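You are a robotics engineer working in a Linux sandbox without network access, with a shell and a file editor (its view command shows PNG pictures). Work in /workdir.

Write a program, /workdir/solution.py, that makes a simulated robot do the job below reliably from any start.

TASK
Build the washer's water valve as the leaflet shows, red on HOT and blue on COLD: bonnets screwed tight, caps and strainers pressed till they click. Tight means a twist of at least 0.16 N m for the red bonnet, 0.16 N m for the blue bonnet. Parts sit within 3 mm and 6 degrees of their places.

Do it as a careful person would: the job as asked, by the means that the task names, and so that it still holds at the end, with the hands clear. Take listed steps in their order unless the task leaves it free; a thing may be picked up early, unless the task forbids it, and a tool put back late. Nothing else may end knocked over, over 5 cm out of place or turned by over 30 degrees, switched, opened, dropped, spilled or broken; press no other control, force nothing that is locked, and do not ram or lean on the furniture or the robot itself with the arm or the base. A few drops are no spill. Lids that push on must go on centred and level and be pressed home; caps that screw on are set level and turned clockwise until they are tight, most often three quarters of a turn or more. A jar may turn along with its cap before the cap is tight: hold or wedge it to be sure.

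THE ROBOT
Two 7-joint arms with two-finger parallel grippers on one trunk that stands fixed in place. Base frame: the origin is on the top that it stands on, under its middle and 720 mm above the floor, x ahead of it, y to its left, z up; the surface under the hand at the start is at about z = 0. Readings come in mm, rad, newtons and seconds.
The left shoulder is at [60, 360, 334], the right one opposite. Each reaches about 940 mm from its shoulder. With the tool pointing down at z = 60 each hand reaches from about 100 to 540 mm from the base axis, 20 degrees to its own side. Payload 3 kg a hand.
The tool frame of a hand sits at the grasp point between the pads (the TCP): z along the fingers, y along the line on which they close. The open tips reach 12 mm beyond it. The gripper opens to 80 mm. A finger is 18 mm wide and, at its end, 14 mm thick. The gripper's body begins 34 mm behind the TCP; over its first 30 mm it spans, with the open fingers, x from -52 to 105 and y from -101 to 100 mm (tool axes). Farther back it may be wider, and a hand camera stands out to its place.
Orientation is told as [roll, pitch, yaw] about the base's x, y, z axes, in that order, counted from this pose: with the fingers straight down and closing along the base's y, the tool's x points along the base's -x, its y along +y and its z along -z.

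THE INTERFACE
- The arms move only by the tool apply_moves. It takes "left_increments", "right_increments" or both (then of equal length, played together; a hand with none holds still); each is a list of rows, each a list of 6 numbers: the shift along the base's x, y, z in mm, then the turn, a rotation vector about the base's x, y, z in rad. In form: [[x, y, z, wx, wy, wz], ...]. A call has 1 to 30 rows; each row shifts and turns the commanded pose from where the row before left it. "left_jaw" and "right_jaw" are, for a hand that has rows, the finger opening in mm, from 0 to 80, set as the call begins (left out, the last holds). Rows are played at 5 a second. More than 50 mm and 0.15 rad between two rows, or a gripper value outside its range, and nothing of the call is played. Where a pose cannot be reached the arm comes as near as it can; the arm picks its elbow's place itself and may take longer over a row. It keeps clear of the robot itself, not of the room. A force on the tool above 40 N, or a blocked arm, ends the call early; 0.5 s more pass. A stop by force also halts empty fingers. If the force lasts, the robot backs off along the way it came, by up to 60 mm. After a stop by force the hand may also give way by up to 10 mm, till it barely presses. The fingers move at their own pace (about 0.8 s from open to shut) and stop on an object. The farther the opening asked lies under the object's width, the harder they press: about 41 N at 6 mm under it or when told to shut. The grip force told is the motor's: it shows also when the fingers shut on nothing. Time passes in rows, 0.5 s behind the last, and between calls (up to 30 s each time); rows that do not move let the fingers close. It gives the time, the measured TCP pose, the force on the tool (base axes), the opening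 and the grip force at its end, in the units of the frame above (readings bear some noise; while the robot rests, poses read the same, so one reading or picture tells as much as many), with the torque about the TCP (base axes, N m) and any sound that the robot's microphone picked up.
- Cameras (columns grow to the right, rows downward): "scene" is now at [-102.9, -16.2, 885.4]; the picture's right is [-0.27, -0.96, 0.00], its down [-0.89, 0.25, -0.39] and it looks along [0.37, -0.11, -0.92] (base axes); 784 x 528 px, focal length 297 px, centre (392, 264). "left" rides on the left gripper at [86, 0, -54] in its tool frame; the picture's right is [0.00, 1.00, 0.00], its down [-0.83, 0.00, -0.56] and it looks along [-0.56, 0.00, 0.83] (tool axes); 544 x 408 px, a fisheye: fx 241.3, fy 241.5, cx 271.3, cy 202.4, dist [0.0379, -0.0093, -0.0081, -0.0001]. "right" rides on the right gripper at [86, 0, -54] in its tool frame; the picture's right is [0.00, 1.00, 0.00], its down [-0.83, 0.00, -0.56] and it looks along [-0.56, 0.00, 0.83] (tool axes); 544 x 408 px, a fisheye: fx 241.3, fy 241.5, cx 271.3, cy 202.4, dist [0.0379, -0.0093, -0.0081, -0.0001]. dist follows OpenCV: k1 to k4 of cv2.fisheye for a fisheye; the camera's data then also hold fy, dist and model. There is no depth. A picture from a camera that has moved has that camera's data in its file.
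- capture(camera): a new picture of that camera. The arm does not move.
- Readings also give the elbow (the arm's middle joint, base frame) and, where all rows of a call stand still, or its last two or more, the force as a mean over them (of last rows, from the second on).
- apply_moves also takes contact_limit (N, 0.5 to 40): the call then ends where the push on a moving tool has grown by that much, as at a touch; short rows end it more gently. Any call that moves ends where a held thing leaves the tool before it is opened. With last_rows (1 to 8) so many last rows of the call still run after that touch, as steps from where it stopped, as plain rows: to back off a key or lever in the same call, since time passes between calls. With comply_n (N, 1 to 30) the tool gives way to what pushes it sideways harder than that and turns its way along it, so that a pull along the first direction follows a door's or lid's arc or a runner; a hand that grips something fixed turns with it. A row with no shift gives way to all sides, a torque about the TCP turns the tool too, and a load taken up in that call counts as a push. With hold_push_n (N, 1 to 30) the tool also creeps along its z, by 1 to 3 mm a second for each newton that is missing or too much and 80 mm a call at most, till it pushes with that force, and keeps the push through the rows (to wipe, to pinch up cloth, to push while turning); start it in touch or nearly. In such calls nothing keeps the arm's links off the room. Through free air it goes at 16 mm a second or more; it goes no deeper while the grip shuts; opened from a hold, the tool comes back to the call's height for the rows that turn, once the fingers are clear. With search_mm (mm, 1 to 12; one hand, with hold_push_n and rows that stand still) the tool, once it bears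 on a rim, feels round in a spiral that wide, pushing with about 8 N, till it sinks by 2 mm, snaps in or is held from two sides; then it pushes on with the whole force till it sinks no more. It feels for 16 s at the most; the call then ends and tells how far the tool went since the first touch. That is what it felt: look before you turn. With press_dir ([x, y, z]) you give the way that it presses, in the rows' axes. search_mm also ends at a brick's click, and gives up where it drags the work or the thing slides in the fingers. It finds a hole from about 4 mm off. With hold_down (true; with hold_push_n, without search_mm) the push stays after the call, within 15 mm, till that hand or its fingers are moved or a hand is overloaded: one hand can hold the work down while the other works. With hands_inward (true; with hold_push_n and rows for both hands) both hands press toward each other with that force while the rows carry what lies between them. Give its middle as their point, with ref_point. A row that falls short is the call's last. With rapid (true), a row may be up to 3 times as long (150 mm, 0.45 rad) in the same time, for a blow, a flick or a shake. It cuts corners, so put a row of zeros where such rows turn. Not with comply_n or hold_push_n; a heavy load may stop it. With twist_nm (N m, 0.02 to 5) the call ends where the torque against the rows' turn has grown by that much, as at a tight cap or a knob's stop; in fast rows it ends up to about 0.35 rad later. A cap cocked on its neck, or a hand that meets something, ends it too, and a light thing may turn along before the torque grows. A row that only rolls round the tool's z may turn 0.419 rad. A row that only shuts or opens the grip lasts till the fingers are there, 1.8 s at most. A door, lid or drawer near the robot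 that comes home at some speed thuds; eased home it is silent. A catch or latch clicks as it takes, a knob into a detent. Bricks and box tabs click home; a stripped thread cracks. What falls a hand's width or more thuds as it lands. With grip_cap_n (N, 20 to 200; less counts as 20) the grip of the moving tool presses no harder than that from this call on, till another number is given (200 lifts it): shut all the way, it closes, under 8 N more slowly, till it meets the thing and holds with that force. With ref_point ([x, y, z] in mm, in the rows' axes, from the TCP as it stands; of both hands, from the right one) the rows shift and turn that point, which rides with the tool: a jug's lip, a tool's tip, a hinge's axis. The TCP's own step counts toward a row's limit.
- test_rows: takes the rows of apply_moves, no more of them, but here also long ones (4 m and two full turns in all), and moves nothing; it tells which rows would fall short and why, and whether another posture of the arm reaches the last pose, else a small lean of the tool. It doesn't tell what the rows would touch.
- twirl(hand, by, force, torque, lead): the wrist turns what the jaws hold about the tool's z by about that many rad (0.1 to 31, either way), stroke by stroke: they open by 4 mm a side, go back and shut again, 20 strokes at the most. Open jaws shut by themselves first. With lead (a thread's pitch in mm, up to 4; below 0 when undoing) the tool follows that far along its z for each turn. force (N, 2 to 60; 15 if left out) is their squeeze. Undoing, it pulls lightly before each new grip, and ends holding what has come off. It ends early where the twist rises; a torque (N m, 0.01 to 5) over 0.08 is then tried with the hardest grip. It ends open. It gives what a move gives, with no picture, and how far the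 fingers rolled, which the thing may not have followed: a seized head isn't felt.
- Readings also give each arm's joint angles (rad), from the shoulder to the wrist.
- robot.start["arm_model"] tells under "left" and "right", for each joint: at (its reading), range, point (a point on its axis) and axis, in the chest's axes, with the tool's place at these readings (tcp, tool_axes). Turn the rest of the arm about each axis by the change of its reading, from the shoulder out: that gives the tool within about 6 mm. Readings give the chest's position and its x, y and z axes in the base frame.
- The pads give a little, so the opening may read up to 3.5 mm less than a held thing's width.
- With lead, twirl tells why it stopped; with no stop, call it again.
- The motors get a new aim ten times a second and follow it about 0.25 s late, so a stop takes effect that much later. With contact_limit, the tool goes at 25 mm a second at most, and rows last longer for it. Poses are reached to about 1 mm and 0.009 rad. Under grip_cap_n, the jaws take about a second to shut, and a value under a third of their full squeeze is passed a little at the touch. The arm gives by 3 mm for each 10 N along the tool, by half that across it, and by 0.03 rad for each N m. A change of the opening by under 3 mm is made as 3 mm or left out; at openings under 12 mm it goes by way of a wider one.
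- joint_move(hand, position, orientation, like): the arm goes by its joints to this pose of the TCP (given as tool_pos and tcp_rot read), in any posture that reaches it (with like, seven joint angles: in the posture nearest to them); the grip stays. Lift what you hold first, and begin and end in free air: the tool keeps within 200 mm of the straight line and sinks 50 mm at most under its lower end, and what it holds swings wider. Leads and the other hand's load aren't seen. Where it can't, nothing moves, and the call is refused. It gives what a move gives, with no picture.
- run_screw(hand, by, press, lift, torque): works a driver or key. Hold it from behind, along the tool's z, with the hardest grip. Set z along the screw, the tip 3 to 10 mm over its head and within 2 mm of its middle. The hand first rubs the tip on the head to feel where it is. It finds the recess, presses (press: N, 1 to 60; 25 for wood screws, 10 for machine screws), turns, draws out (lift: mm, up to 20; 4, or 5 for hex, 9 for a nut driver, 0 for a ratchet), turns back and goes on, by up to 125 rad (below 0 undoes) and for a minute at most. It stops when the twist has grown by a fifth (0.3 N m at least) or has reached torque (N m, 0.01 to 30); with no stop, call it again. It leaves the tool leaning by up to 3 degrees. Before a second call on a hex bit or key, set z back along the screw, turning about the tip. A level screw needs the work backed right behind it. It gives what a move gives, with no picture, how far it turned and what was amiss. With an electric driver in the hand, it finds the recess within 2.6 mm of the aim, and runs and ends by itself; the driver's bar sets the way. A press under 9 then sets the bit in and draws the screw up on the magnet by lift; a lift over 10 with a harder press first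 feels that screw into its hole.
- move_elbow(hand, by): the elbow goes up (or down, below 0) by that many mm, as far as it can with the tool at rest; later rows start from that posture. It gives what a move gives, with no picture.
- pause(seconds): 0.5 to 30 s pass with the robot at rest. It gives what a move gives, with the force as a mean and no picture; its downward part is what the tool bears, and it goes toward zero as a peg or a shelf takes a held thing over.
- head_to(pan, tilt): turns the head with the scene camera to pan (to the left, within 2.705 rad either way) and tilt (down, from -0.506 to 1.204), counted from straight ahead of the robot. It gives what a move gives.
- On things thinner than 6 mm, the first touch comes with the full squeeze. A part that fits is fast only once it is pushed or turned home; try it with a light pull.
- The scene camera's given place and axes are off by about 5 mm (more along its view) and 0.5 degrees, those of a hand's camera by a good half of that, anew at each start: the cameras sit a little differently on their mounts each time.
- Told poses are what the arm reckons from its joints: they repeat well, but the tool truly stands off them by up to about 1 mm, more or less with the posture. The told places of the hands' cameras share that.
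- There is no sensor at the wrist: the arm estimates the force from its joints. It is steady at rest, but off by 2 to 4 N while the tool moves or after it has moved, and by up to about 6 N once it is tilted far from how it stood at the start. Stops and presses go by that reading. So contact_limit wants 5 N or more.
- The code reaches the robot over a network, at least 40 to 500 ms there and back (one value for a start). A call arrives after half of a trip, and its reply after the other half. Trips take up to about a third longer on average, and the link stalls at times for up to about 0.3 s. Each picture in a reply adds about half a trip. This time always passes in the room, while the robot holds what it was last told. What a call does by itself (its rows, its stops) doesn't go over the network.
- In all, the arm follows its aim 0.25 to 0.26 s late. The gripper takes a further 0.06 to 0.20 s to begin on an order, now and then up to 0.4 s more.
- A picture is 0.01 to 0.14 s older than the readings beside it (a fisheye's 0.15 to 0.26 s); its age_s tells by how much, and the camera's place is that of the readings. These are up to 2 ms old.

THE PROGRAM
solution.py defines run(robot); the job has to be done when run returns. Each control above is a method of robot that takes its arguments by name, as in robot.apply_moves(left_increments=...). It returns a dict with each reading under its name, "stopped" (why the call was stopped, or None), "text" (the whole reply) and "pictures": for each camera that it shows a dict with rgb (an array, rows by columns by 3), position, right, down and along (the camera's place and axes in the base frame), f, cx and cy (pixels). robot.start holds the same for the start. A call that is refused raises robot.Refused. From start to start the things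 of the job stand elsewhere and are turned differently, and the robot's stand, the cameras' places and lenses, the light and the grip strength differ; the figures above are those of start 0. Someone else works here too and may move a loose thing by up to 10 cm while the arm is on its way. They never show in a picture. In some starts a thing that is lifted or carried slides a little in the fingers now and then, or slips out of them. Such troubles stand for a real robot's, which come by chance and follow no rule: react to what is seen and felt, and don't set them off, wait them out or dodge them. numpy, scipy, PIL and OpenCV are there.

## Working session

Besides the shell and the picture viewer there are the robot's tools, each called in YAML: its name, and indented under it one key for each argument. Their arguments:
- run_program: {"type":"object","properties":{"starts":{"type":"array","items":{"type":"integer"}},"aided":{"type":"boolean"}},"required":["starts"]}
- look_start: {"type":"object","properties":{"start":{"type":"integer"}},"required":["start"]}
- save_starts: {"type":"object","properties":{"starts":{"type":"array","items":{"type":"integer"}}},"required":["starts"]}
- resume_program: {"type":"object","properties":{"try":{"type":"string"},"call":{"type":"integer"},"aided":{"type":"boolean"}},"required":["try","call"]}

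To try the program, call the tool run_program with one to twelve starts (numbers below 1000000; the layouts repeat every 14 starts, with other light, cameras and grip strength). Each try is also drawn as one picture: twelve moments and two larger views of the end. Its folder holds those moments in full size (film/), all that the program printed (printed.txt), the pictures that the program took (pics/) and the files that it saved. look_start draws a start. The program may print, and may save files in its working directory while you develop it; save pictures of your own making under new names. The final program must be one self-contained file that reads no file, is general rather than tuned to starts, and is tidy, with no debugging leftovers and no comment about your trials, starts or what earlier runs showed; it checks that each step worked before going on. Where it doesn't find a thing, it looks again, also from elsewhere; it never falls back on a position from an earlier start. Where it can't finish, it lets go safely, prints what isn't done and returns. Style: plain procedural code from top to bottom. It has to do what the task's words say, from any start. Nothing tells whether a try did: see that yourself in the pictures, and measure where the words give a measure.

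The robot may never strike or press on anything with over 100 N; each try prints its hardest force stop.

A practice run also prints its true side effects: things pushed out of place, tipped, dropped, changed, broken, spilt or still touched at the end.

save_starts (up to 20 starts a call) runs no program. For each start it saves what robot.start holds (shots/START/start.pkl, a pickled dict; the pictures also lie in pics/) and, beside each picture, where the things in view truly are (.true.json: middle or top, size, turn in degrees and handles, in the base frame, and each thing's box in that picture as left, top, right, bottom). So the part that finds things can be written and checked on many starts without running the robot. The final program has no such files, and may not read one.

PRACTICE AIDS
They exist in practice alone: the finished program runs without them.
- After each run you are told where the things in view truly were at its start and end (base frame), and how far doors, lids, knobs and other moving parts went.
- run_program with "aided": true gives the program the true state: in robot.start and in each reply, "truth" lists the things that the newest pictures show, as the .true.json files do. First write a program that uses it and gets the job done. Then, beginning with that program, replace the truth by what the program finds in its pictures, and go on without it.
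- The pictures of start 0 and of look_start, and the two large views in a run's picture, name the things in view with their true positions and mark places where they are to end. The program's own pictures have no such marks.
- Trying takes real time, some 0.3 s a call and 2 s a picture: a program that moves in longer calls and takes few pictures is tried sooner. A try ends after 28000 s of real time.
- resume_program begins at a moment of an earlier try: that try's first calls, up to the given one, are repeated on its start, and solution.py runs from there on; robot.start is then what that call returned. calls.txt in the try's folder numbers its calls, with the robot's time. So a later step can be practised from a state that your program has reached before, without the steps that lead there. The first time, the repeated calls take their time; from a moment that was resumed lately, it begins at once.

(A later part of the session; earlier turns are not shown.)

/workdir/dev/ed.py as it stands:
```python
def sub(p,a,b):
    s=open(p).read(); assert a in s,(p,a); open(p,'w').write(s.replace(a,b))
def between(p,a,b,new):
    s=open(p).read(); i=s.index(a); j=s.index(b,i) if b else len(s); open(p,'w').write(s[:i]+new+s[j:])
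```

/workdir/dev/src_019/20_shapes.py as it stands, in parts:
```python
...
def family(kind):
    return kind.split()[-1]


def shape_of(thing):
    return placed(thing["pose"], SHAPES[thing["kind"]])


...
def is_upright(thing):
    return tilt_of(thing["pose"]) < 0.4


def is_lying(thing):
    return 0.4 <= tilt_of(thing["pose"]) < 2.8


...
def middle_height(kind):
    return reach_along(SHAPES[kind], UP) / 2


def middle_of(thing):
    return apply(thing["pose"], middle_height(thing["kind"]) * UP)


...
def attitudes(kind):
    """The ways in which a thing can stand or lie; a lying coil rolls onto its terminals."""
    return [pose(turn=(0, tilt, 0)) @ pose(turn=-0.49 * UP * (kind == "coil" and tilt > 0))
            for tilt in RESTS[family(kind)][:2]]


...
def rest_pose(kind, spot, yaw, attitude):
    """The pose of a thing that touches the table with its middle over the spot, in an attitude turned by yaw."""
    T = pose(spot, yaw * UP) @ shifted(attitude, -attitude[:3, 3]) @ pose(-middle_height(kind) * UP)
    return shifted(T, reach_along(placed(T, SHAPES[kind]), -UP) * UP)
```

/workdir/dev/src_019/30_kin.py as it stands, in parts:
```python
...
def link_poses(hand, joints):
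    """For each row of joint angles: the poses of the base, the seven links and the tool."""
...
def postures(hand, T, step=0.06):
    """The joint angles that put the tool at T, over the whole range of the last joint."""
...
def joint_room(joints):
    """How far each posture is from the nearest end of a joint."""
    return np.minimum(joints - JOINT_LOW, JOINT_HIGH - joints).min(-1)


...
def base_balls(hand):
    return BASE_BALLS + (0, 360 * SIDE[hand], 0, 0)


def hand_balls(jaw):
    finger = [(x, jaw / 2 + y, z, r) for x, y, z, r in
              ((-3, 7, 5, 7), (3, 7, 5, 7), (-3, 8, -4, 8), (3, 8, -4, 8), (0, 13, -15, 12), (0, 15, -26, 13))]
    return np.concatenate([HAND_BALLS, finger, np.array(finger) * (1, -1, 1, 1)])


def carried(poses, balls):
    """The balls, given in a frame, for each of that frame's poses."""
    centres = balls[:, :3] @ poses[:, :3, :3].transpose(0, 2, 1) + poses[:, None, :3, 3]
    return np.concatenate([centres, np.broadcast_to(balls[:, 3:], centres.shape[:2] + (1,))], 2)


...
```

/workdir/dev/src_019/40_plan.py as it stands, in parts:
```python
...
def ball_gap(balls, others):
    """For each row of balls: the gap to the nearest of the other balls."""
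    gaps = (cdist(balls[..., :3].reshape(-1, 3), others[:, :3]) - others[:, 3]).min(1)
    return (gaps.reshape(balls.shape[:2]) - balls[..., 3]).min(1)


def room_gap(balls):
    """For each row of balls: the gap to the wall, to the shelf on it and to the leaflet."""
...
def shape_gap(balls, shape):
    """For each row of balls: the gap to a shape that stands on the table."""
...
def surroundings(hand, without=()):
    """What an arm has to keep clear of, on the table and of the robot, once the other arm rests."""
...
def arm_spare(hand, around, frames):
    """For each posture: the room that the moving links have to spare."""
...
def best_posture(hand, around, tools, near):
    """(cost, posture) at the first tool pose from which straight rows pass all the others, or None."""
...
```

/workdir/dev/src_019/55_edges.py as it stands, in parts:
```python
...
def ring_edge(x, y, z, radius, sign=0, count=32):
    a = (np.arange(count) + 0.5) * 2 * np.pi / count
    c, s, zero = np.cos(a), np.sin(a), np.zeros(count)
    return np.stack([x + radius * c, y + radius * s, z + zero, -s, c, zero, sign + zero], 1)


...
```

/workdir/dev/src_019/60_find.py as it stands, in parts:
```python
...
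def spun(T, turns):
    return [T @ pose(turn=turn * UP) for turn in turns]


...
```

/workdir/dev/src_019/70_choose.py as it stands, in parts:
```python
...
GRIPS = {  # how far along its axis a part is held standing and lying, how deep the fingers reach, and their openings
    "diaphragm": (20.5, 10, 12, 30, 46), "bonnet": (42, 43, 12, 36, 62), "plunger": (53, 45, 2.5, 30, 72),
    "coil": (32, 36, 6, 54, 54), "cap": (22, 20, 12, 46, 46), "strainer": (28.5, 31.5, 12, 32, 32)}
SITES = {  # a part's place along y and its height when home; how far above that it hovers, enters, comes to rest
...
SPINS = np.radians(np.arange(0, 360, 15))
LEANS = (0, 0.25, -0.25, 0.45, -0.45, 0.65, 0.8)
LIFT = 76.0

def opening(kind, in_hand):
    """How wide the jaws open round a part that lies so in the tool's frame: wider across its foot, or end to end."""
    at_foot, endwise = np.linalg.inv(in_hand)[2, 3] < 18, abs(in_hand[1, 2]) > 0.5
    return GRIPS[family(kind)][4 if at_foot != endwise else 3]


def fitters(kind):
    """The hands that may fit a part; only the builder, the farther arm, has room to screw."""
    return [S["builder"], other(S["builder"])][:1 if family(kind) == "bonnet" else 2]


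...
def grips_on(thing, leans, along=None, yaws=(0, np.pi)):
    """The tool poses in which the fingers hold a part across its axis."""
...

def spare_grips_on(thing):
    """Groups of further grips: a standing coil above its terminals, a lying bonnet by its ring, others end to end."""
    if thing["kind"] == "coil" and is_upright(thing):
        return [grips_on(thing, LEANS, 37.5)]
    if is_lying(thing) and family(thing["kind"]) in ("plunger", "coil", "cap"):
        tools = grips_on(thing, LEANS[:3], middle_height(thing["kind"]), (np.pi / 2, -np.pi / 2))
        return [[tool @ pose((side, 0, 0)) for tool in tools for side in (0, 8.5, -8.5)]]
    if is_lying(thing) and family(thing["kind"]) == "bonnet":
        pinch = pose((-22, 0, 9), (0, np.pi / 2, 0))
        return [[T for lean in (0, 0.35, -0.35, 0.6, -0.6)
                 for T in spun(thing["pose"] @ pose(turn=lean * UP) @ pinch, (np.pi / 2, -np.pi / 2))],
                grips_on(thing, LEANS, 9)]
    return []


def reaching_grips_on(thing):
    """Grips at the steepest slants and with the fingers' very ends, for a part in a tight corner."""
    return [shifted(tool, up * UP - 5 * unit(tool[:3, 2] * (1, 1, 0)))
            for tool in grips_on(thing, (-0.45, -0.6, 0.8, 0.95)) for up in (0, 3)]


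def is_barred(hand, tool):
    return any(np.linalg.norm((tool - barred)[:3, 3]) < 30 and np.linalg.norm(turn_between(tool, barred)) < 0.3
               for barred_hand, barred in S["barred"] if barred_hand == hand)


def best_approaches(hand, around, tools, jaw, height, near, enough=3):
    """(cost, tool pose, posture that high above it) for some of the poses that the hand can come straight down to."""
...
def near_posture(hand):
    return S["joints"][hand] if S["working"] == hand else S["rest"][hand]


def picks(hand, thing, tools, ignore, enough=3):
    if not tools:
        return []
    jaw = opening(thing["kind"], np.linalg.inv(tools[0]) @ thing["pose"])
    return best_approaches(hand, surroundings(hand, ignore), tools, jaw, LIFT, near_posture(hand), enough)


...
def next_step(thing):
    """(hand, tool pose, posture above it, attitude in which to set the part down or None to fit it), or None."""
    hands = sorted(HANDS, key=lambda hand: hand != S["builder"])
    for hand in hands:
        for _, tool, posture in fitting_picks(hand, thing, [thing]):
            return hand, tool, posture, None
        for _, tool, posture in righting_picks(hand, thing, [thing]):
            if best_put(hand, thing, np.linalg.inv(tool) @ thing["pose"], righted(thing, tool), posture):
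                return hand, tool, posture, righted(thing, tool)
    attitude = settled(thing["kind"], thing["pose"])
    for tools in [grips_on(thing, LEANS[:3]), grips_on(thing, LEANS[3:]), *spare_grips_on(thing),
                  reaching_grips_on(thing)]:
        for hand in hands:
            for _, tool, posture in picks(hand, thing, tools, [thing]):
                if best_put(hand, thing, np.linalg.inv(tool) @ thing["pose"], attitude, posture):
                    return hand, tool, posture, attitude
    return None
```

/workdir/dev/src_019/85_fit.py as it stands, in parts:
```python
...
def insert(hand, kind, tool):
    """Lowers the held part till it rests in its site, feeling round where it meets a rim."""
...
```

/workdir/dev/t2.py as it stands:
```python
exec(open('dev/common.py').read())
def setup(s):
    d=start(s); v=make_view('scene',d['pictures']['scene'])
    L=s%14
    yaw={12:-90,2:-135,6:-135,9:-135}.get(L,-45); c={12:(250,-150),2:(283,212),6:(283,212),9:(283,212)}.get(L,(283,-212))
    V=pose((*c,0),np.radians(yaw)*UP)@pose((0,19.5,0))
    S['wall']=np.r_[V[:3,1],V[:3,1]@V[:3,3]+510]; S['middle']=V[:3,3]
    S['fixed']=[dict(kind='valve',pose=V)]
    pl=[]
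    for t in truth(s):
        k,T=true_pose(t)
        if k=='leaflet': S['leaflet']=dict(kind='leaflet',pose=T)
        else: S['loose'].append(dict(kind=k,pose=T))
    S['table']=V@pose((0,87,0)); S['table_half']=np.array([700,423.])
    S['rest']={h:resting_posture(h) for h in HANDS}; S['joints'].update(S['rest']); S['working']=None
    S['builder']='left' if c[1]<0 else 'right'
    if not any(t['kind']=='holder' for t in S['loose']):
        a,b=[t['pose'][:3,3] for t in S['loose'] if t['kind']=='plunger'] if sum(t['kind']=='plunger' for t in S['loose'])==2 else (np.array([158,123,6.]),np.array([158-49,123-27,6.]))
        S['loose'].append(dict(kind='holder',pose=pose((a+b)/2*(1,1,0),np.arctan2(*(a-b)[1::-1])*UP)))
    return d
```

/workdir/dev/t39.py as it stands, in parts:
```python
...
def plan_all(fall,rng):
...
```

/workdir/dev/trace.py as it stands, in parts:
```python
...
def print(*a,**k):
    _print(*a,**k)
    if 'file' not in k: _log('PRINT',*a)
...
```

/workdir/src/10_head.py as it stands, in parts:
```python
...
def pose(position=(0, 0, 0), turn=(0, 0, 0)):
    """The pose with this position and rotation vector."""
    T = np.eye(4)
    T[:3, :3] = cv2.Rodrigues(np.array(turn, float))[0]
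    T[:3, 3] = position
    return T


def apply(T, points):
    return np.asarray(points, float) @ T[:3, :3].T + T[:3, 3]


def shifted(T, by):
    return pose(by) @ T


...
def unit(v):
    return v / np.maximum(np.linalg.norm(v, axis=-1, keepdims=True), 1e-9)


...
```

View /workdir/a.png

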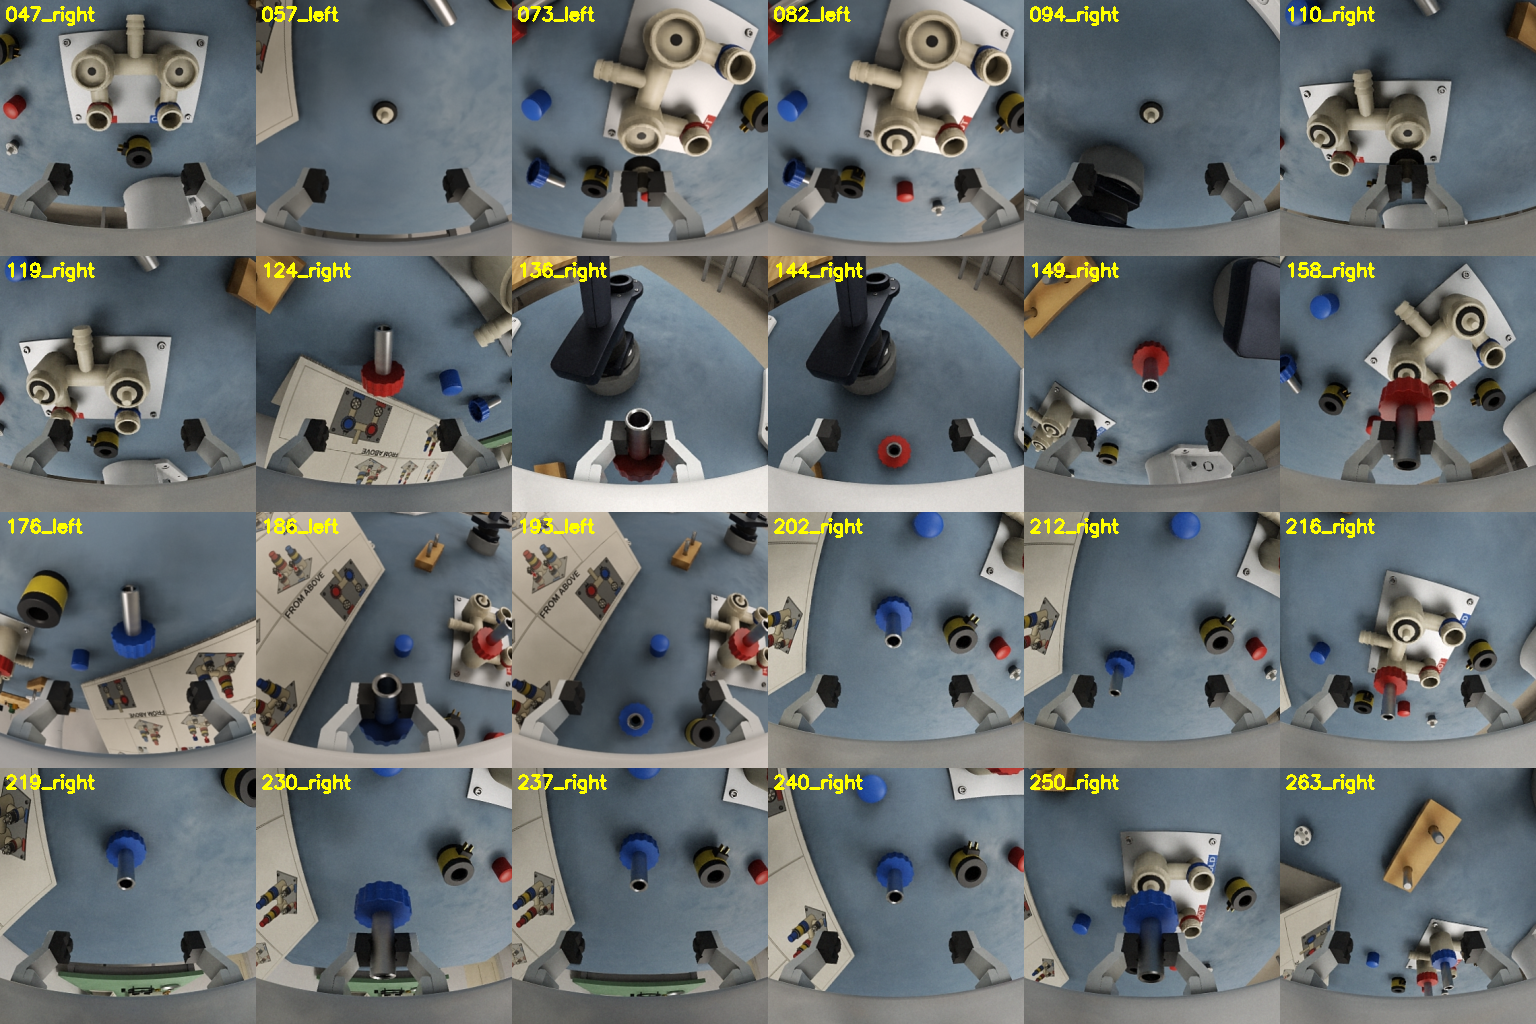

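```bash
cd /workdir; grep -H -i -E "40 N|above|blocked|overload" runs/01[3678]*/log.txt | cut -c1-330 | head -30; sed -n 120,135p runs/019_start709/calls.txt; sed -n 208,216p runs/019_start709/calls.txt
```

```text
runs/017_start423/log.txt:[134  326s]      apply_moves {'right_jaw': 0.0} [ 421.4 -312.2   29.9] F [-3.5, -0.7, 6.1] w 8.8 nd): the force on the tool passed its limit at 40 N (the readings are from after the stop) {"right joints allow a turn about the tool's z of": [0.524, -6.283], 'stops so far': '1, the hardest at 40 N'}
runs/018_start564/log.txt:[274  675s]      apply_moves {'left_jaw': 0.0} [ 421.9 -208.7   13. ] F [-0.3, 1.1, 3.8] w 8.5 nd): the force on the tool passed its limit at 40 N (the readings are from after the stop) {"left joints allow a turn about the tool's z of": [2.443, -4.189], 'stops so far': '1, the hardest at 40 N'}
120 300.6 s apply_moves
121 302.5 s apply_moves
122 304.6 s apply_moves
123 306.9 s joint_move
124 308.2 s pause
125 308.6 s capture
126 310.2 s apply_moves
127 312.3 s apply_moves
128 352.3 s twirl
129 396.9 s twirl
130 398.6 s apply_moves
131 400.0 s apply_moves
132 401.9 s apply_moves
133 407.7 s joint_move
134 409.9 s joint_move
135 412.3 s joint_move
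208 564.3 s pause
209 564.6 s capture
210 566.4 s apply_moves
211 568.5 s apply_moves
212 617.6 s twirl
213 655.8 s twirl
214 657.5 s apply_moves
215 658.9 s apply_moves
216 660.8 s apply_moves
```

```bash
cd /workdir; cat > dev/t43.py <<'EOF'
exec(open('dev/t2.py').read())
rows=[]
for s in range(14):
    setup(s); V=S['fixed'][0]['pose']; side=np.sign(S['middle'][1])
    if s==11: S['loose'].append(dict(kind='blue cap',pose=pose((147,-437,0))))
    for t in S['loose']:
        if t['kind']=='plunger': continue
        p=middle_of(t); n=np.array([60,360*side]); v=p[:2]-n
        balls=np.r_[p[:2],15,0][None,None]
        rows.append((round(np.linalg.norm(v)),round(np.degrees(np.arctan2(-side*v[1],v[0]))),round(np.linalg.norm(p[:2]+n*(-1,1))),round(np.linalg.norm(p[:2])),round(np.degrees(np.arctan2(p[1]*side,p[0]))),apply(np.linalg.inv(V),p)[:2].round().tolist(),round(room_gap(balls)[0]),t['kind'],s))
print('near base'); [print(r) for r in sorted(rows)[:12]]
print('far base'); [print(r) for r in sorted(rows,key=lambda r:r[2])[:5]]
print('post'); [print(r) for r in sorted(rows,key=lambda r:r[3])[:12]]
print('leaflet'); [print(r) for r in sorted(rows,key=lambda r:r[6])[:10]]
P=np.array([r[5] for r in rows]); print(P.min(0),P.max(0))
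EOF
python dev/t43.py
```

```text
near base
(116, -42, 802, 461, 71, [63.0, -275.0], 500, 'blue cap', 11)
(123, 76, 601, 256, 70, [-117.0, -177.0], 421, 'coil', 11)
(125, 50, 630, 300, 62, [-63.0, -157.0], 325, 'strainer', 3)
(127, 20, 686, 363, 60, [0.0, -167.0], 392, 'strainer', 4)
(134, 14, 699, 378, 60, [16.0, -167.0], 385, 'red cap', 10)
(138, 15, 697, 378, 59, [16.0, -162.0], 352, 'coil', 13)
(141, -10, 758, 434, 63, [-63.0, -202.0], 412, 'coil', 2)
(143, 85, 578, 230, 71, [144.0, -172.0], 378, 'red bonnet', 6)
(144, 64, 594, 262, 62, [-99.0, -145.0], 382, 'blue bonnet', 1)
(151, 40, 635, 317, 56, [-39.0, -132.0], 338, 'red cap', 7)
(151, 63, 590, 260, 60, [76.0, -140.0], 322, 'blue cap', 12)
(161, 29, 658, 347, 55, [8.0, -127.0], 320, 'coil', 9)
far base
(514, 94, 210, 155, -80, [-439.0, 58.0], 322, 'blue bonnet', 11)
(491, 90, 229, 143, -66, [402.0, 64.0], 327, 'diaphragm', 2)
(507, 80, 237, 202, -44, [-345.0, 132.0], 132, 'coil', 7)
(476, 89, 244, 135, -60, [-384.0, 60.0], 290, 'coil', 0)
(518, 77, 245, 229, -39, [-295.0, -92.0], 313, 'blue bonnet', 12)
post
(435, 91, 285, 90, -56, [368.0, 19.0], 285, 'strainer', 6)
(384, 84, 340, 99, -13, [-297.0, 14.0], 235, 'strainer', 13)
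(317, 84, 407, 105, 25, [-251.0, -34.0], 242, 'strainer', 5)
(363, 83, 363, 106, 0, [-275.0, 5.0], 257, 'strainer', 11)
(319, 83, 406, 109, 24, [-248.0, -30.0], 238, 'diaphragm', 4)
(406, 83, 320, 115, -22, [-305.0, 36.0], 255, 'strainer', 8)
(475, 94, 248, 117, -76, [411.0, 31.0], 318, 'diaphragm', 9)
(332, 78, 401, 132, 15, [-235.0, -5.0], 260, 'diaphragm', 10)
(476, 89, 244, 135, -60, [-384.0, 60.0], 290, 'coil', 0)
(300, 79, 430, 137, 29, [219.0, -32.0], 238, 'holder', 6)
(491, 90, 229, 143, -66, [402.0, 64.0], 327, 'diaphragm', 2)
(256, 82, 468, 144, 48, [-206.0, -77.0], 278, 'diaphragm', 7)
leaflet
(425, 41, 545, 390, 12, [-23.0, 142.0], 46, 'red cap', 13)
(520, 14, 781, 612, 23, [216.0, 163.0], 52, 'diaphragm', 1)
(434, 52, 463, 328, 3, [105.0, 149.0], 52, 'strainer', 2)
(432, 32, 610, 444, 17, [42.0, 140.0], 55, 'diaphragm', 13)
(612, 6, 891, 729, 24, [329.0, 196.0], 58, 'strainer', 8)
(515, 15, 770, 602, 22, [205.0, 164.0], 61, 'blue cap', 8)
(537, 59, 381, 352, -16, [181.0, 239.0], 61, 'strainer', 9)
(404, 56, 447, 287, 5, [-130.0, 115.0], 62, 'coil', 13)
(450, 36, 586, 437, 13, [20.0, 163.0], 66, 'coil', 4)
(404, 44, 528, 360, 13, [45.0, 122.0], 68, 'red bonnet', 9)
[-439. -275.] [411. 239.]
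```

```bash
cd /workdir; sed -i 's/"diaphragm": (20.5, 10, 12, 30, 46)/"diaphragm": (21.7, 10, 12, 30, 46)/; s/"strainer": (28.5, 31.5, 12, 32, 32)/"strainer": (30, 31.5, 12, 32, 32)/' src/70_choose.py; cat > dev/t44.py <<'EOF'
exec(open('dev/t2.py').read())
def groups(thing):
    return grip_groups(thing) if 'grip_groups' in globals() else [grips_on(thing, LEANS[:3]), grips_on(thing, LEANS[3:]), *spare_grips_on(thing), reaching_grips_on(thing)]
def any_pick(t):
    for g,tools in enumerate(groups(t)):
        for h in sorted(HANDS,key=lambda h:h!=S['builder']):
            if picks(h,t,tools,[t],1): return str(g)
    return '#'
def make(kind,p,rng,lie=False):
    att=attitudes(kind)[1 if 'bonnet' in kind or lie else 0]
    return dict(kind=kind,pose=rest_pose(kind,np.r_[p,0],rng.uniform(0,6.3),att))
if __name__=='__main__':
  s=int(sys.argv[1]); setup(s); side=np.sign(S['middle'][1]); rng=np.random.default_rng(0); V=S['fixed'][0]['pose']
  for kind in sys.argv[2].split(','):
    lie=kind[0]=='_'; kind=kind.strip('_'); kind={'cap':'red cap','bonnet':'red bonnet'}.get(kind,kind); print(kind,lie)
    for name,c,radii,angles in (('base',(60,360*side),(112,116,122,130,140,155),np.arange(-60,101,10)),('post',(0,0),(85,92,100,110,125),np.arange(-100,101,12.5))):
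        for r in radii:
            o=''
            for a in np.radians(angles):
                t=make(kind,c+r*np.array([np.cos(a),-side*np.sin(a)]),rng,lie); S['loose']=[t]; o+=any_pick(t)
            print(' ',name,r,o,flush=True)
    for y in (-130,-142,-155,-175):
        o=''
        for x in range(-260,261,32):
            t=make(kind,apply(S['leaflet']['pose'],(x,y,0))[:2],rng,lie); S['loose']=[t]; o+=any_pick(t)
        print('  leaf',y,o,flush=True)
EOF
(timeout 570 python dev/t44.py 11 cap,strainer,diaphragm > /tmp/a.txt 2>&1 &) ; timeout 570 python dev/t44.py 11 coil,bonnet > /tmp/b.txt 2>&1; sleep 5; paste /tmp/a.txt /tmp/b.txt | column -t -s$'\t'
```

```text
bash: column: command not found
```

```bash
cd /workdir; pr -m -t -w 100 /tmp/a.txt /tmp/b.txt
```

```text
red cap False					  coil False
  base 112 #################			    base 112 #################
  base 116 #################			    base 116 #################
  base 122 22222222222222222			    base 122 3######3#333##3##
  base 130 22222222222222222			    base 130 3#333#33#33#33##3
  base 140 222222111#1111111			    base 140 21122221121111121
  base 155 11111111000000000			    base 155 11111112000200002
  post 85 11111222222221121			    post 85 21211211##21#1132
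  post 92 01011112222111000			    post 92 12011212121221021
  post 100 00001111111110000			    post 100 10001121212110000
  post 110 00000111111100000			    post 110 12000211121100020
  post 125 00000000000000000			    post 125 00000001000002102
  leaf -130 00000000000000000			    leaf -130 00200020200020010
  leaf -142 00000000000000000			    leaf -142 00010000101000000
  leaf -155 00000000000000000			    leaf -155 00000000000000000
  leaf -175 00000000000000000			    leaf -175 00000000000000000
strainer False					  red bonnet False
  base 112 #################			    base 112 #4###############
  base 116 #################			    base 116 ##44##4###2#23#3#
  base 122 2222222222#222222			    base 122 ###########2##3##
						    base 130 #443#3##3#3#12222
						    base 140 #43##22#23#023202
						    base 155 2112312320#011003
						    post 85 #33023##43421###4
						    post 92 112323221422##3#3
						    post 100 #1102123221112#31
						    post 110 04200211213210332
						    post 125 #00221221211000##
						    leaf -130 00021223120200220
						    leaf -142 01010201002300000
						    leaf -155 10222002000200200
						    leaf -175 00000020200000020
```

```bash
cd /workdir; cat > /tmp/e.py <<'EOF'
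import sys; sys.path.insert(0,'dev')
from ed import *
between('src/70_choose.py','def opening(kind, in_hand):','def fitters(','''def is_askew(in_hand):
    """Whether the fingers meet a part neither across its axis nor end to end, and so turn it as they shut."""
    return 0.2 < abs(in_hand[1, 2]) < 0.98


def opening(kind, in_hand):
    """How wide the jaws open round a part that lies so in the tool's frame: wider across its foot, or end to end."""
    at_foot, endwise = np.linalg.inv(in_hand)[2, 3] < 18, abs(in_hand[1, 2]) >= 0.98
    return GRIPS[family(kind)][4 if at_foot != endwise else 3] + 12 * is_askew(in_hand)


''')
between('src/70_choose.py','def spare_grips_on(thing):','def is_barred(','''def reaching_grips_on(thing, along=None, yaws=(0, np.pi)):
    """Grips at the steepest slants and with the fingers' very ends, for a part in a tight corner."""
    return [shifted(tool, up * UP - back * unit(tool[:3, 2] * (1, 1, 0)))
            for leans, back in (((-0.45, -0.6, 0.8, 0.95), 5), ((-0.63, 1.02), 8.5))
            for tool in grips_on(thing, leans, along, yaws) for up in (0, 3)]


def grip_groups(thing):
    """Groups of grips that do to move a part to a better place, the surest first."""
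    kind, middle = family(thing["kind"]), middle_height(thing["kind"])
    groups = [grips_on(thing, LEANS[:3]), grips_on(thing, LEANS[3:])]
    if kind == "bonnet" and is_lying(thing):  # by its ring
        pinch = pose((-22, 0, 9), (0, np.pi / 2, 0))
        groups += [[T for lean in (0, 0.35, -0.35, 0.6, -0.6)
                    for T in spun(thing["pose"] @ pose(turn=lean * UP) @ pinch, (np.pi / 2, -np.pi / 2))],
                   grips_on(thing, LEANS, 9)]
    if kind in ("plunger", "coil", "cap") and is_lying(thing):  # end to end
        tools = grips_on(thing, LEANS[:3], middle, (np.pi / 2, -np.pi / 2))
        groups.append([tool @ pose((side, 0, 0)) for tool in tools for side in (0, 8.5, -8.5)])
    groups.append(reaching_grips_on(thing))
    if kind == "coil" and is_upright(thing):  # above its terminals
        groups += [grips_on(thing, LEANS, 37.5), reaching_grips_on(thing, 37.5)]
    if is_lying(thing):  # askew
        yaws = SPINS[np.abs(np.sin(2 * SPINS)) > 0.4]
        for along in {"bonnet": (49, 9), "plunger": (26, 45, 7)}.get(kind, [middle]):
            groups.append(grips_on(thing, LEANS, along, yaws) + reaching_grips_on(thing, along, yaws))
    return groups


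''')
sub('src/70_choose.py','''    jaw = opening(thing["kind"], np.linalg.inv(tools[0]) @ thing["pose"])
    return best_approaches(hand, surroundings(hand, ignore), tools, jaw, LIFT, near_posture(hand), enough)''','''    in_hand = np.linalg.inv(tools[0]) @ thing["pose"]
    around = surroundings(hand, () if is_askew(in_hand) else ignore)
    return best_approaches(hand, around, tools, opening(thing["kind"], in_hand), LIFT, near_posture(hand), enough)''')
sub('src/70_choose.py','''    for tools in [grips_on(thing, LEANS[:3]), grips_on(thing, LEANS[3:]), *spare_grips_on(thing),
                  reaching_grips_on(thing)]:
''','''    for tools in grip_groups(thing):
''')
EOF
python /tmp/e.py; sed -i 's/for y in (-130,-142,-155,-175)/for y in (-130,)/; s/(112,116,122,130,140,155)/{"coil":(121,125,130),"red bonnet":(122,130,140,155)}.get(kind,(112,115,118,122))/; s/(85,92,100,110,125)/{"coil":(85,92),"red bonnet":(92,100,110,125)}.get(kind,(80,85))/' dev/t44.py
(timeout 570 python dev/t44.py 11 cap,strainer,diaphragm,coil > /tmp/a.txt 2>&1 &) ; timeout 570 python dev/t44.py 11 bonnet > /tmp/b.txt 2>&1; sleep 5; pr -m -t -w 100 /tmp/a.txt /tmp/b.txt
```

```text
red cap False					  red bonnet False
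  base 112 22222222####222##			    base 122 #6545466656625346
  base 115 22222222###222222			    base 130 6334566665#333213
  base 118 22222222#2#222222			    base 140 63311232322203133
  base 122 2222222222#222222			    base 155 11112322520010102
  post 80 11121222222222221			    post 92 32212133642626265
  post 85 11111222222211121			    post 100 55120111111122255
  leaf -130 00000000000000000			    post 110 01021002202023221
						    post 125 20112010202102201
						    leaf -130 10220023223222220
```

```bash
cd /workdir; cat > dev/t45.py <<'EOF'
exec(open('dev/t44.py').read().split("if __name__")[0])
setup(11); S['loose']=[]
for r,a in [(122,40),(116,20),(116,30),(116,50)]:
  a=np.radians(a); t=dict(kind='blue cap',pose=pose((60+r*np.cos(a),-360+r*np.sin(a),0)))
  for hand in HANDS:
    around=surroundings(hand); S['working']=None
    tools=reaching_grips_on(t)
    balls=carried(np.array(tools),hand_balls(46))
    A=ball_gap(balls,base_balls('right'))-10; b=shape_gap(balls,around['shape'])-2; c=(balls[...,2]-balls[...,3]).min(1)-1
    for k in np.argsort(-np.minimum(np.minimum(A,c),b))[:5]:
        T=tools[k]; up=shifted(T,LIFT*UP); t0=time.time()
        bp=best_posture(hand,around,[up,T],S['rest'][hand])
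        q=postures(hand,T); q=q[joint_room(q)>0.13]
        print(r,round(np.degrees(a)),hand,'lean %.2f'%np.arcsin(T[2,0]),'dir',T[:3,2],'base %.1f valve %.1f floor %.1f'%(A[k],b[k],c[k]),'n',len(q),len(q) and arm_spare(hand,around,link_poses(hand,q)).max().round(),bp and bp[1])
EOF
python dev/t45.py
```

```text
122 40 left lean 1.02 dir [-0.82 -0.22 -0.52] base 0.3 valve -1.9 floor 4.8 n 29 -3.0 None
122 40 left lean -0.63 dir [-0.29 -0.51 -0.81] base 3.4 valve -2.5 floor 3.6 n 93 30.0 [ 0.59  0.76  0.79  2.15  0.03  0.01 -1.01]
122 40 left lean 0.95 dir [-0.79 -0.21 -0.58] base -3.1 valve 5.0 floor 9.9 n 28 6.0 [1.14 0.74 0.07 1.7  1.03 1.14 0.79]
122 40 left lean 0.95 dir [-0.79 -0.21 -0.58] base -3.1 valve 3.0 floor 6.9 n 28 3.0 [1.13 0.74 0.09 1.7  1.02 1.13 0.79]
122 40 left lean -0.63 dir [-0.29 -0.51 -0.81] base 3.4 valve -3.4 floor 0.6 n 96 30.0 [ 0.59  0.76  0.79  2.15  0.03  0.01 -1.01]
122 40 right lean 1.02 dir [-0.82 -0.22 -0.52] base 0.3 valve -1.9 floor 4.8 n 58 -3.0 None
122 40 right lean -0.63 dir [-0.29 -0.51 -0.81] base 3.4 valve -2.5 floor 3.6 n 0 0 None
122 40 right lean 0.95 dir [-0.79 -0.21 -0.58] base -3.1 valve 5.0 floor 9.9 n 57 6.0 [-1.41  1.15  1.33  2.87 -0.83  1.59  0.97]
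122 40 right lean 0.95 dir [-0.79 -0.21 -0.58] base -3.1 valve 3.0 floor 6.9 n 57 3.0 [-1.4   1.15  1.32  2.87 -0.84  1.58  0.97]
122 40 right lean -0.63 dir [-0.29 -0.51 -0.81] base 3.4 valve -3.4 floor 0.6 n 0 0 None
116 20 left lean 1.02 dir [-0.74 -0.43 -0.52] base 2.3 valve 4.7 floor 4.8 n 31 -3.0 None
116 20 left lean 1.02 dir [-0.74 -0.43 -0.52] base 2.3 valve 2.1 floor 1.8 n 31 -6.0 None
116 20 left lean -0.63 dir [-0.59  0.   -0.81] base -2.4 valve -0.4 floor 3.6 n 27 30.0 [ 0.49  1.32  1.16  1.41 -0.57  1.16 -1.61]
116 20 left lean 1.02 dir [-0.82 -0.22 -0.52] base 4.9 valve -3.2 floor 4.8 n 24 -3.0 None
116 20 left lean -0.63 dir [-0.59  0.   -0.81] base -2.4 valve -3.4 floor 0.6 n 27 30.0 [ 0.49  1.33  1.16  1.41 -0.57  1.16 -1.61]
116 20 right lean 1.02 dir [-0.74 -0.43 -0.52] base 2.3 valve 4.7 floor 4.8 n 59 -3.0 None
116 20 right lean 1.02 dir [-0.74 -0.43 -0.52] base 2.3 valve 2.1 floor 1.8 n 57 -6.0 None
116 20 right lean -0.63 dir [-0.59  0.   -0.81] base -2.4 valve -0.4 floor 3.6 n 0 0 None
116 20 right lean 1.02 dir [-0.82 -0.22 -0.52] base 4.9 valve -3.2 floor 4.8 n 60 -3.0 None
116 20 right lean -0.63 dir [-0.59  0.   -0.81] base -2.4 valve -3.4 floor 0.6 n 0 0 None
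116 30 left lean 1.02 dir [-0.74 -0.43 -0.52] base 7.4 valve 3.2 floor 4.8 n 34 -1.0 None
116 30 left lean 1.02 dir [-0.74 -0.43 -0.52] base 7.0 valve 0.8 floor 1.8 n 34 -3.0 None
116 30 left lean 1.02 dir [-0.82 -0.22 -0.52] base -0.3 valve -2.7 floor 4.8 n 28 -3.0 None
116 30 left lean 0.95 dir [-0.7  -0.41 -0.58] base -3.5 valve 9.0 floor 9.9 n 34 8.0 [1.05 0.71 0.22 1.78 1.16 0.89 0.85]
116 30 left lean 0.95 dir [-0.7  -0.41 -0.58] base -4.2 valve 6.5 floor 6.9 n 35 5.0 [1.03 0.72 0.24 1.78 1.14 0.88 0.85]
116 30 right lean 1.02 dir [-0.74 -0.43 -0.52] base 7.4 valve 3.2 floor 4.8 n 58 -1.0 None
116 30 right lean 1.02 dir [-0.74 -0.43 -0.52] base 7.0 valve 0.8 floor 1.8 n 58 -3.0 None
116 30 right lean 1.02 dir [-0.82 -0.22 -0.52] base -0.3 valve -2.7 floor 4.8 n 59 -3.0 None
116 30 right lean 0.95 dir [-0.7  -0.41 -0.58] base -3.5 valve 9.0 floor 9.9 n 58 8.0 [-1.27  0.93  1.39  2.88 -0.78  1.55  0.73]
116 30 right lean 0.95 dir [-0.7  -0.41 -0.58] base -4.2 valve 6.5 floor 6.9 n 56 5.0 [-1.26  0.92  1.38  2.88 -0.79  1.54  0.73]
116 50 left lean 1.02 dir [-0.43 -0.74 -0.52] base 2.3 valve 1.6 floor 4.8 n 97 11.0 [1.33 0.53 0.02 2.09 2.02 0.69 0.55]
116 50 left lean -0.63 dir [-0.29 -0.51 -0.81] base 2.3 valve 0.2 floor 3.6 n 122 30.0 [ 0.59  0.74  0.8   2.21 -0.01 -0.03 -0.95]
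116 50 left lean 1.02 dir [-0.43 -0.74 -0.52] base 2.3 valve -1.1 floor 1.8 n 97 8.0 [ 1.36  0.53 -0.01  2.09  2.03  0.7   0.55]
116 50 left lean -0.63 dir [-0.29 -0.51 -0.81] base 1.7 valve -2.7 floor 0.6 n 122 30.0 [ 0.6   0.74  0.79  2.2  -0.01 -0.03 -0.95]
116 50 left lean -0.60 dir [-0.28 -0.49 -0.83] base -3.1 valve 3.4 floor 7.0 n 105 30.0 [ 0.65  0.71  0.76  2.19  0.03  0.   -0.95]
116 50 right lean 1.02 dir [-0.43 -0.74 -0.52] base 2.3 valve 1.6 floor 4.8 n 53 11.0 [-0.7   0.79  1.35  2.84 -0.71  1.54  0.61]
116 50 right lean -0.63 dir [-0.29 -0.51 -0.81] base 2.3 valve 0.2 floor 3.6 n 0 0 None
116 50 right lean 1.02 dir [-0.43 -0.74 -0.52] base 2.3 valve -1.1 floor 1.8 n 51 8.0 [-0.82  1.33  1.3   2.78 -0.95  1.92  0.91]
116 50 right lean -0.63 dir [-0.29 -0.51 -0.81] base 1.7 valve -2.7 floor 0.6 n 0 0 None
116 50 right lean -0.60 dir [-0.28 -0.49 -0.83] base -3.1 valve 3.4 floor 7.0 n 0 0 None
```

```bash
cd /workdir; cat > /tmp/e.py <<'EOF'
import sys; sys.path.insert(0,'dev')
from ed import *
between('src/70_choose.py','def reaching_grips_on(','def grip_groups(','''def reaching_grips_on(thing, back, along=None, yaws=(0, np.pi)):
    """Grips at the steepest slants, drawn back so that the fingers' very ends hold a part in a tight corner."""
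    return [shifted(tool, up * UP - back * unit(tool[:3, 2] * (1, 1, 0)))
            for tool in grips_on(thing, (-0.45, -0.62, 0.8, 0.95, 1.02), along, yaws) for up in (0, 8.5 - back)]


''')
sub('src/70_choose.py','''    groups.append(reaching_grips_on(thing))
''','''    groups.append(reaching_grips_on(thing, 5))
''')
sub('src/70_choose.py','''reaching_grips_on(thing, 37.5)]''','''reaching_grips_on(thing, 5, 37.5)]''')
sub('src/70_choose.py','''reaching_grips_on(thing, along, yaws))
    return groups
''','''reaching_grips_on(thing, 5, along, yaws))
    return groups + [reaching_grips_on(thing, 8.5)]
''')
sub('src/70_choose.py',' for up in (0, 8.5 - back)]',' for up in {0, 8.5 - back}]')
EOF
python /tmp/e.py; sed -i 's/(112,115,118,122)/(115,118,122)/; s/.get(kind,(80,85))/.get(kind,(80,))/' dev/t44.py
(timeout 570 python dev/t44.py 11 cap,coil > /tmp/a.txt 2>&1 &) ; timeout 570 python dev/t44.py 11 strainer,diaphragm > /tmp/b.txt 2>&1; sleep 5; pr -m -t -w 100 /tmp/a.txt /tmp/b.txt; uptime
```

```text
red cap False					  strainer False
  base 115 22232232####2223#			    base 115 3233233223#332233
  base 118 22222222#3#222222			    base 118 22222222223222222
  base 122 22222222222222222			    base 122 22222222222222222
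  post 80 11111223#32222121			    post 80 1111123##33221121
  leaf -130 00000000000000000			    leaf -130 00000000000000000
coil False					  diaphragm False
  base 121 4242244424#422424			    base 115 33232233####33333
  base 125 44224442442242224			    base 118 2222222233#222222
  base 130 24442222242422242			    base 122 2222222222#222222
  post 85 11131132423112141			    post 80 1111122###3222121
  post 92 13111313331111001			    leaf -130 00000000000000000
  leaf -130 00000010000021010			  
  post 80 1111222###2221121			  
  post 85 11111222222221111			  
  leaf -130 00000000000000000			  
coil False					  
  base 121 44242424444242244			  
  base 125 22244442242222244			  
  base 130 22422222222422244			  
  post 85 21121124213133221			  
  post 92 10211211312112221			  
  leaf -130 00000001001021000			  
 04:32:21 up  9:37,  0 users,  load average: 1.92, 1.05, 0.63
```

```bash
cd /workdir; cat > dev/t46.py <<'EOF'
exec(open('dev/t39.py').read().split("if __name__")[0])
def foot(t):
    """points of the outline on the table"""
    P=[]
    for T,h,r,_ in shape_of(t):
        if r: P+= [apply(T,ring_edge(0,0,z,h[0],0,12)[:,:3]) for z in (-h[2],h[2])]
        else: P+=[apply(T,[(i*h[0],j*h[1],0) for i in np.linspace(-1,1,9) for j in np.linspace(-1,1,5)])]
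    return np.concatenate(P)[:,:2]
def gaps(t,others):
    F=foot(t); m=middle_of(t)
    return dict(other=min([cdist(F,foot(o)).min() for o in others if o is not t and o['kind']!='plunger'] or [999]),valve=cdist(F,foot(S['fixed'][0])).min(),
      base=cdist(F,[(60,360),(60,-360)]).min(),post=np.linalg.norm(F,axis=1).min(),
      leaf=np.linalg.norm(np.maximum(np.abs(apply(np.linalg.inv(S['leaflet']['pose']),np.c_[F,0*F[:,0]])[:,:2])-(210,96),0),axis=1).min(),
      edge=(S['table_half']-np.abs(apply(np.linalg.inv(S['table']),np.c_[F,0*F[:,0]])[:,:2])).min(),far=-np.linalg.norm(m[:2]-S['middle'][:2]),x=-abs(apply(np.linalg.inv(S['table']),m)[0]),y=-apply(np.linalg.inv(S['leaflet']['pose']),m)[1],back=m[0],reach=-np.linalg.norm(m[:2]))
LIM=dict(other=30,valve=25,base=103,post=77,leaf=33,edge=45,far=-445,y=60,back=-100,reach=-770)
def random_layout(seed):
    rng=np.random.default_rng(seed); setup(int(rng.integers(14))); S['loose']=[]
    for kind in ['holder']+['diaphragm','coil','strainer']*2+['red bonnet','blue bonnet','red cap','blue cap']:
        while True:
            p=S['middle']+np.r_[rng.uniform(-450,450,2),0]
            t=dict(kind=kind,pose=rest_pose(kind,p,rng.uniform(0,6.3),attitudes(kind)[1 if 'bonnet' in kind else 0]))
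            g=gaps(t,S['loose'])
            if all(g[k]>=v for k,v in LIM.items()) and (kind!='holder' or g['far']>-250): break
        S['loose'].append(t)
        if kind=='holder': S['loose']+=[dict(kind='plunger',pose=t['pose']@pose(h)) for h in HOLDER_HOLES]
if __name__=='__main__':
  if len(sys.argv)==1:
    G=[]
    for s in range(14):
        setup(s); G+=[dict(gaps(t,S['loose']),kind=t['kind']) for t in S['loose'] if t['kind']!='plunger']
    for k in G[0]:
        if k!='kind': print(k,np.sort([g[k] for g in G])[:12].round(),'holder',np.sort([g[k] for g in G if g['kind']=='holder'])[:5].round())
  else:
    for s in range(*map(int,sys.argv[1:])):
        random_layout(s); print(s,plan_all([],None),flush=True)
EOF
python dev/t46.py
```

```text
other [19. 19. 29. 29. 31. 31. 32. 32. 33. 33. 34. 34.] holder [19. 32. 37. 49. 52.]
valve [ 1.  7. 16. 17. 17. 22. 25. 25. 26. 27. 33. 34.] holder [25. 35. 40. 41. 44.]
base [105. 112. 112. 115. 120. 121. 123. 124. 138. 138. 143. 158.] holder [160. 222. 235. 275. 279.]
post [ 78.  79.  87.  93.  94.  97. 103. 103. 105. 115. 119. 131.] holder [ 79. 115. 166. 357. 413.]
leaf [32. 33. 40. 40. 41. 42. 45. 46. 48. 48. 49. 57.] holder [ 68.  81.  93.  98. 167.]
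edge [ 54.  57.  64. 108. 117. 139. 141. 142. 143. 153. 153. 156.] holder [198. 231. 249. 251. 261.]
far [-443. -412. -407. -407. -405. -405. -397. -390. -390. -389. -384. -383.] holder [-235. -227. -222. -221. -217.]
x [-439. -411. -407. -402. -400. -397. -392. -384. -377. -373. -368. -364.] holder [-225. -225. -222. -219. -197.]
y [ 29.  69.  71. 106. 121. 124. 141. 143. 148. 148. 148. 151.] holder [173. 212. 223. 227. 296.]
back [-93. -51.  13.  27.  28.  45.  50.  58.  68.  73.  89.  95.] holder [120. 134. 222. 240. 339.]
reach [-763. -762. -762. -744. -743. -741. -738. -729. -722. -722. -719. -713.] holder [-584. -575. -575. -552. -546.]
```

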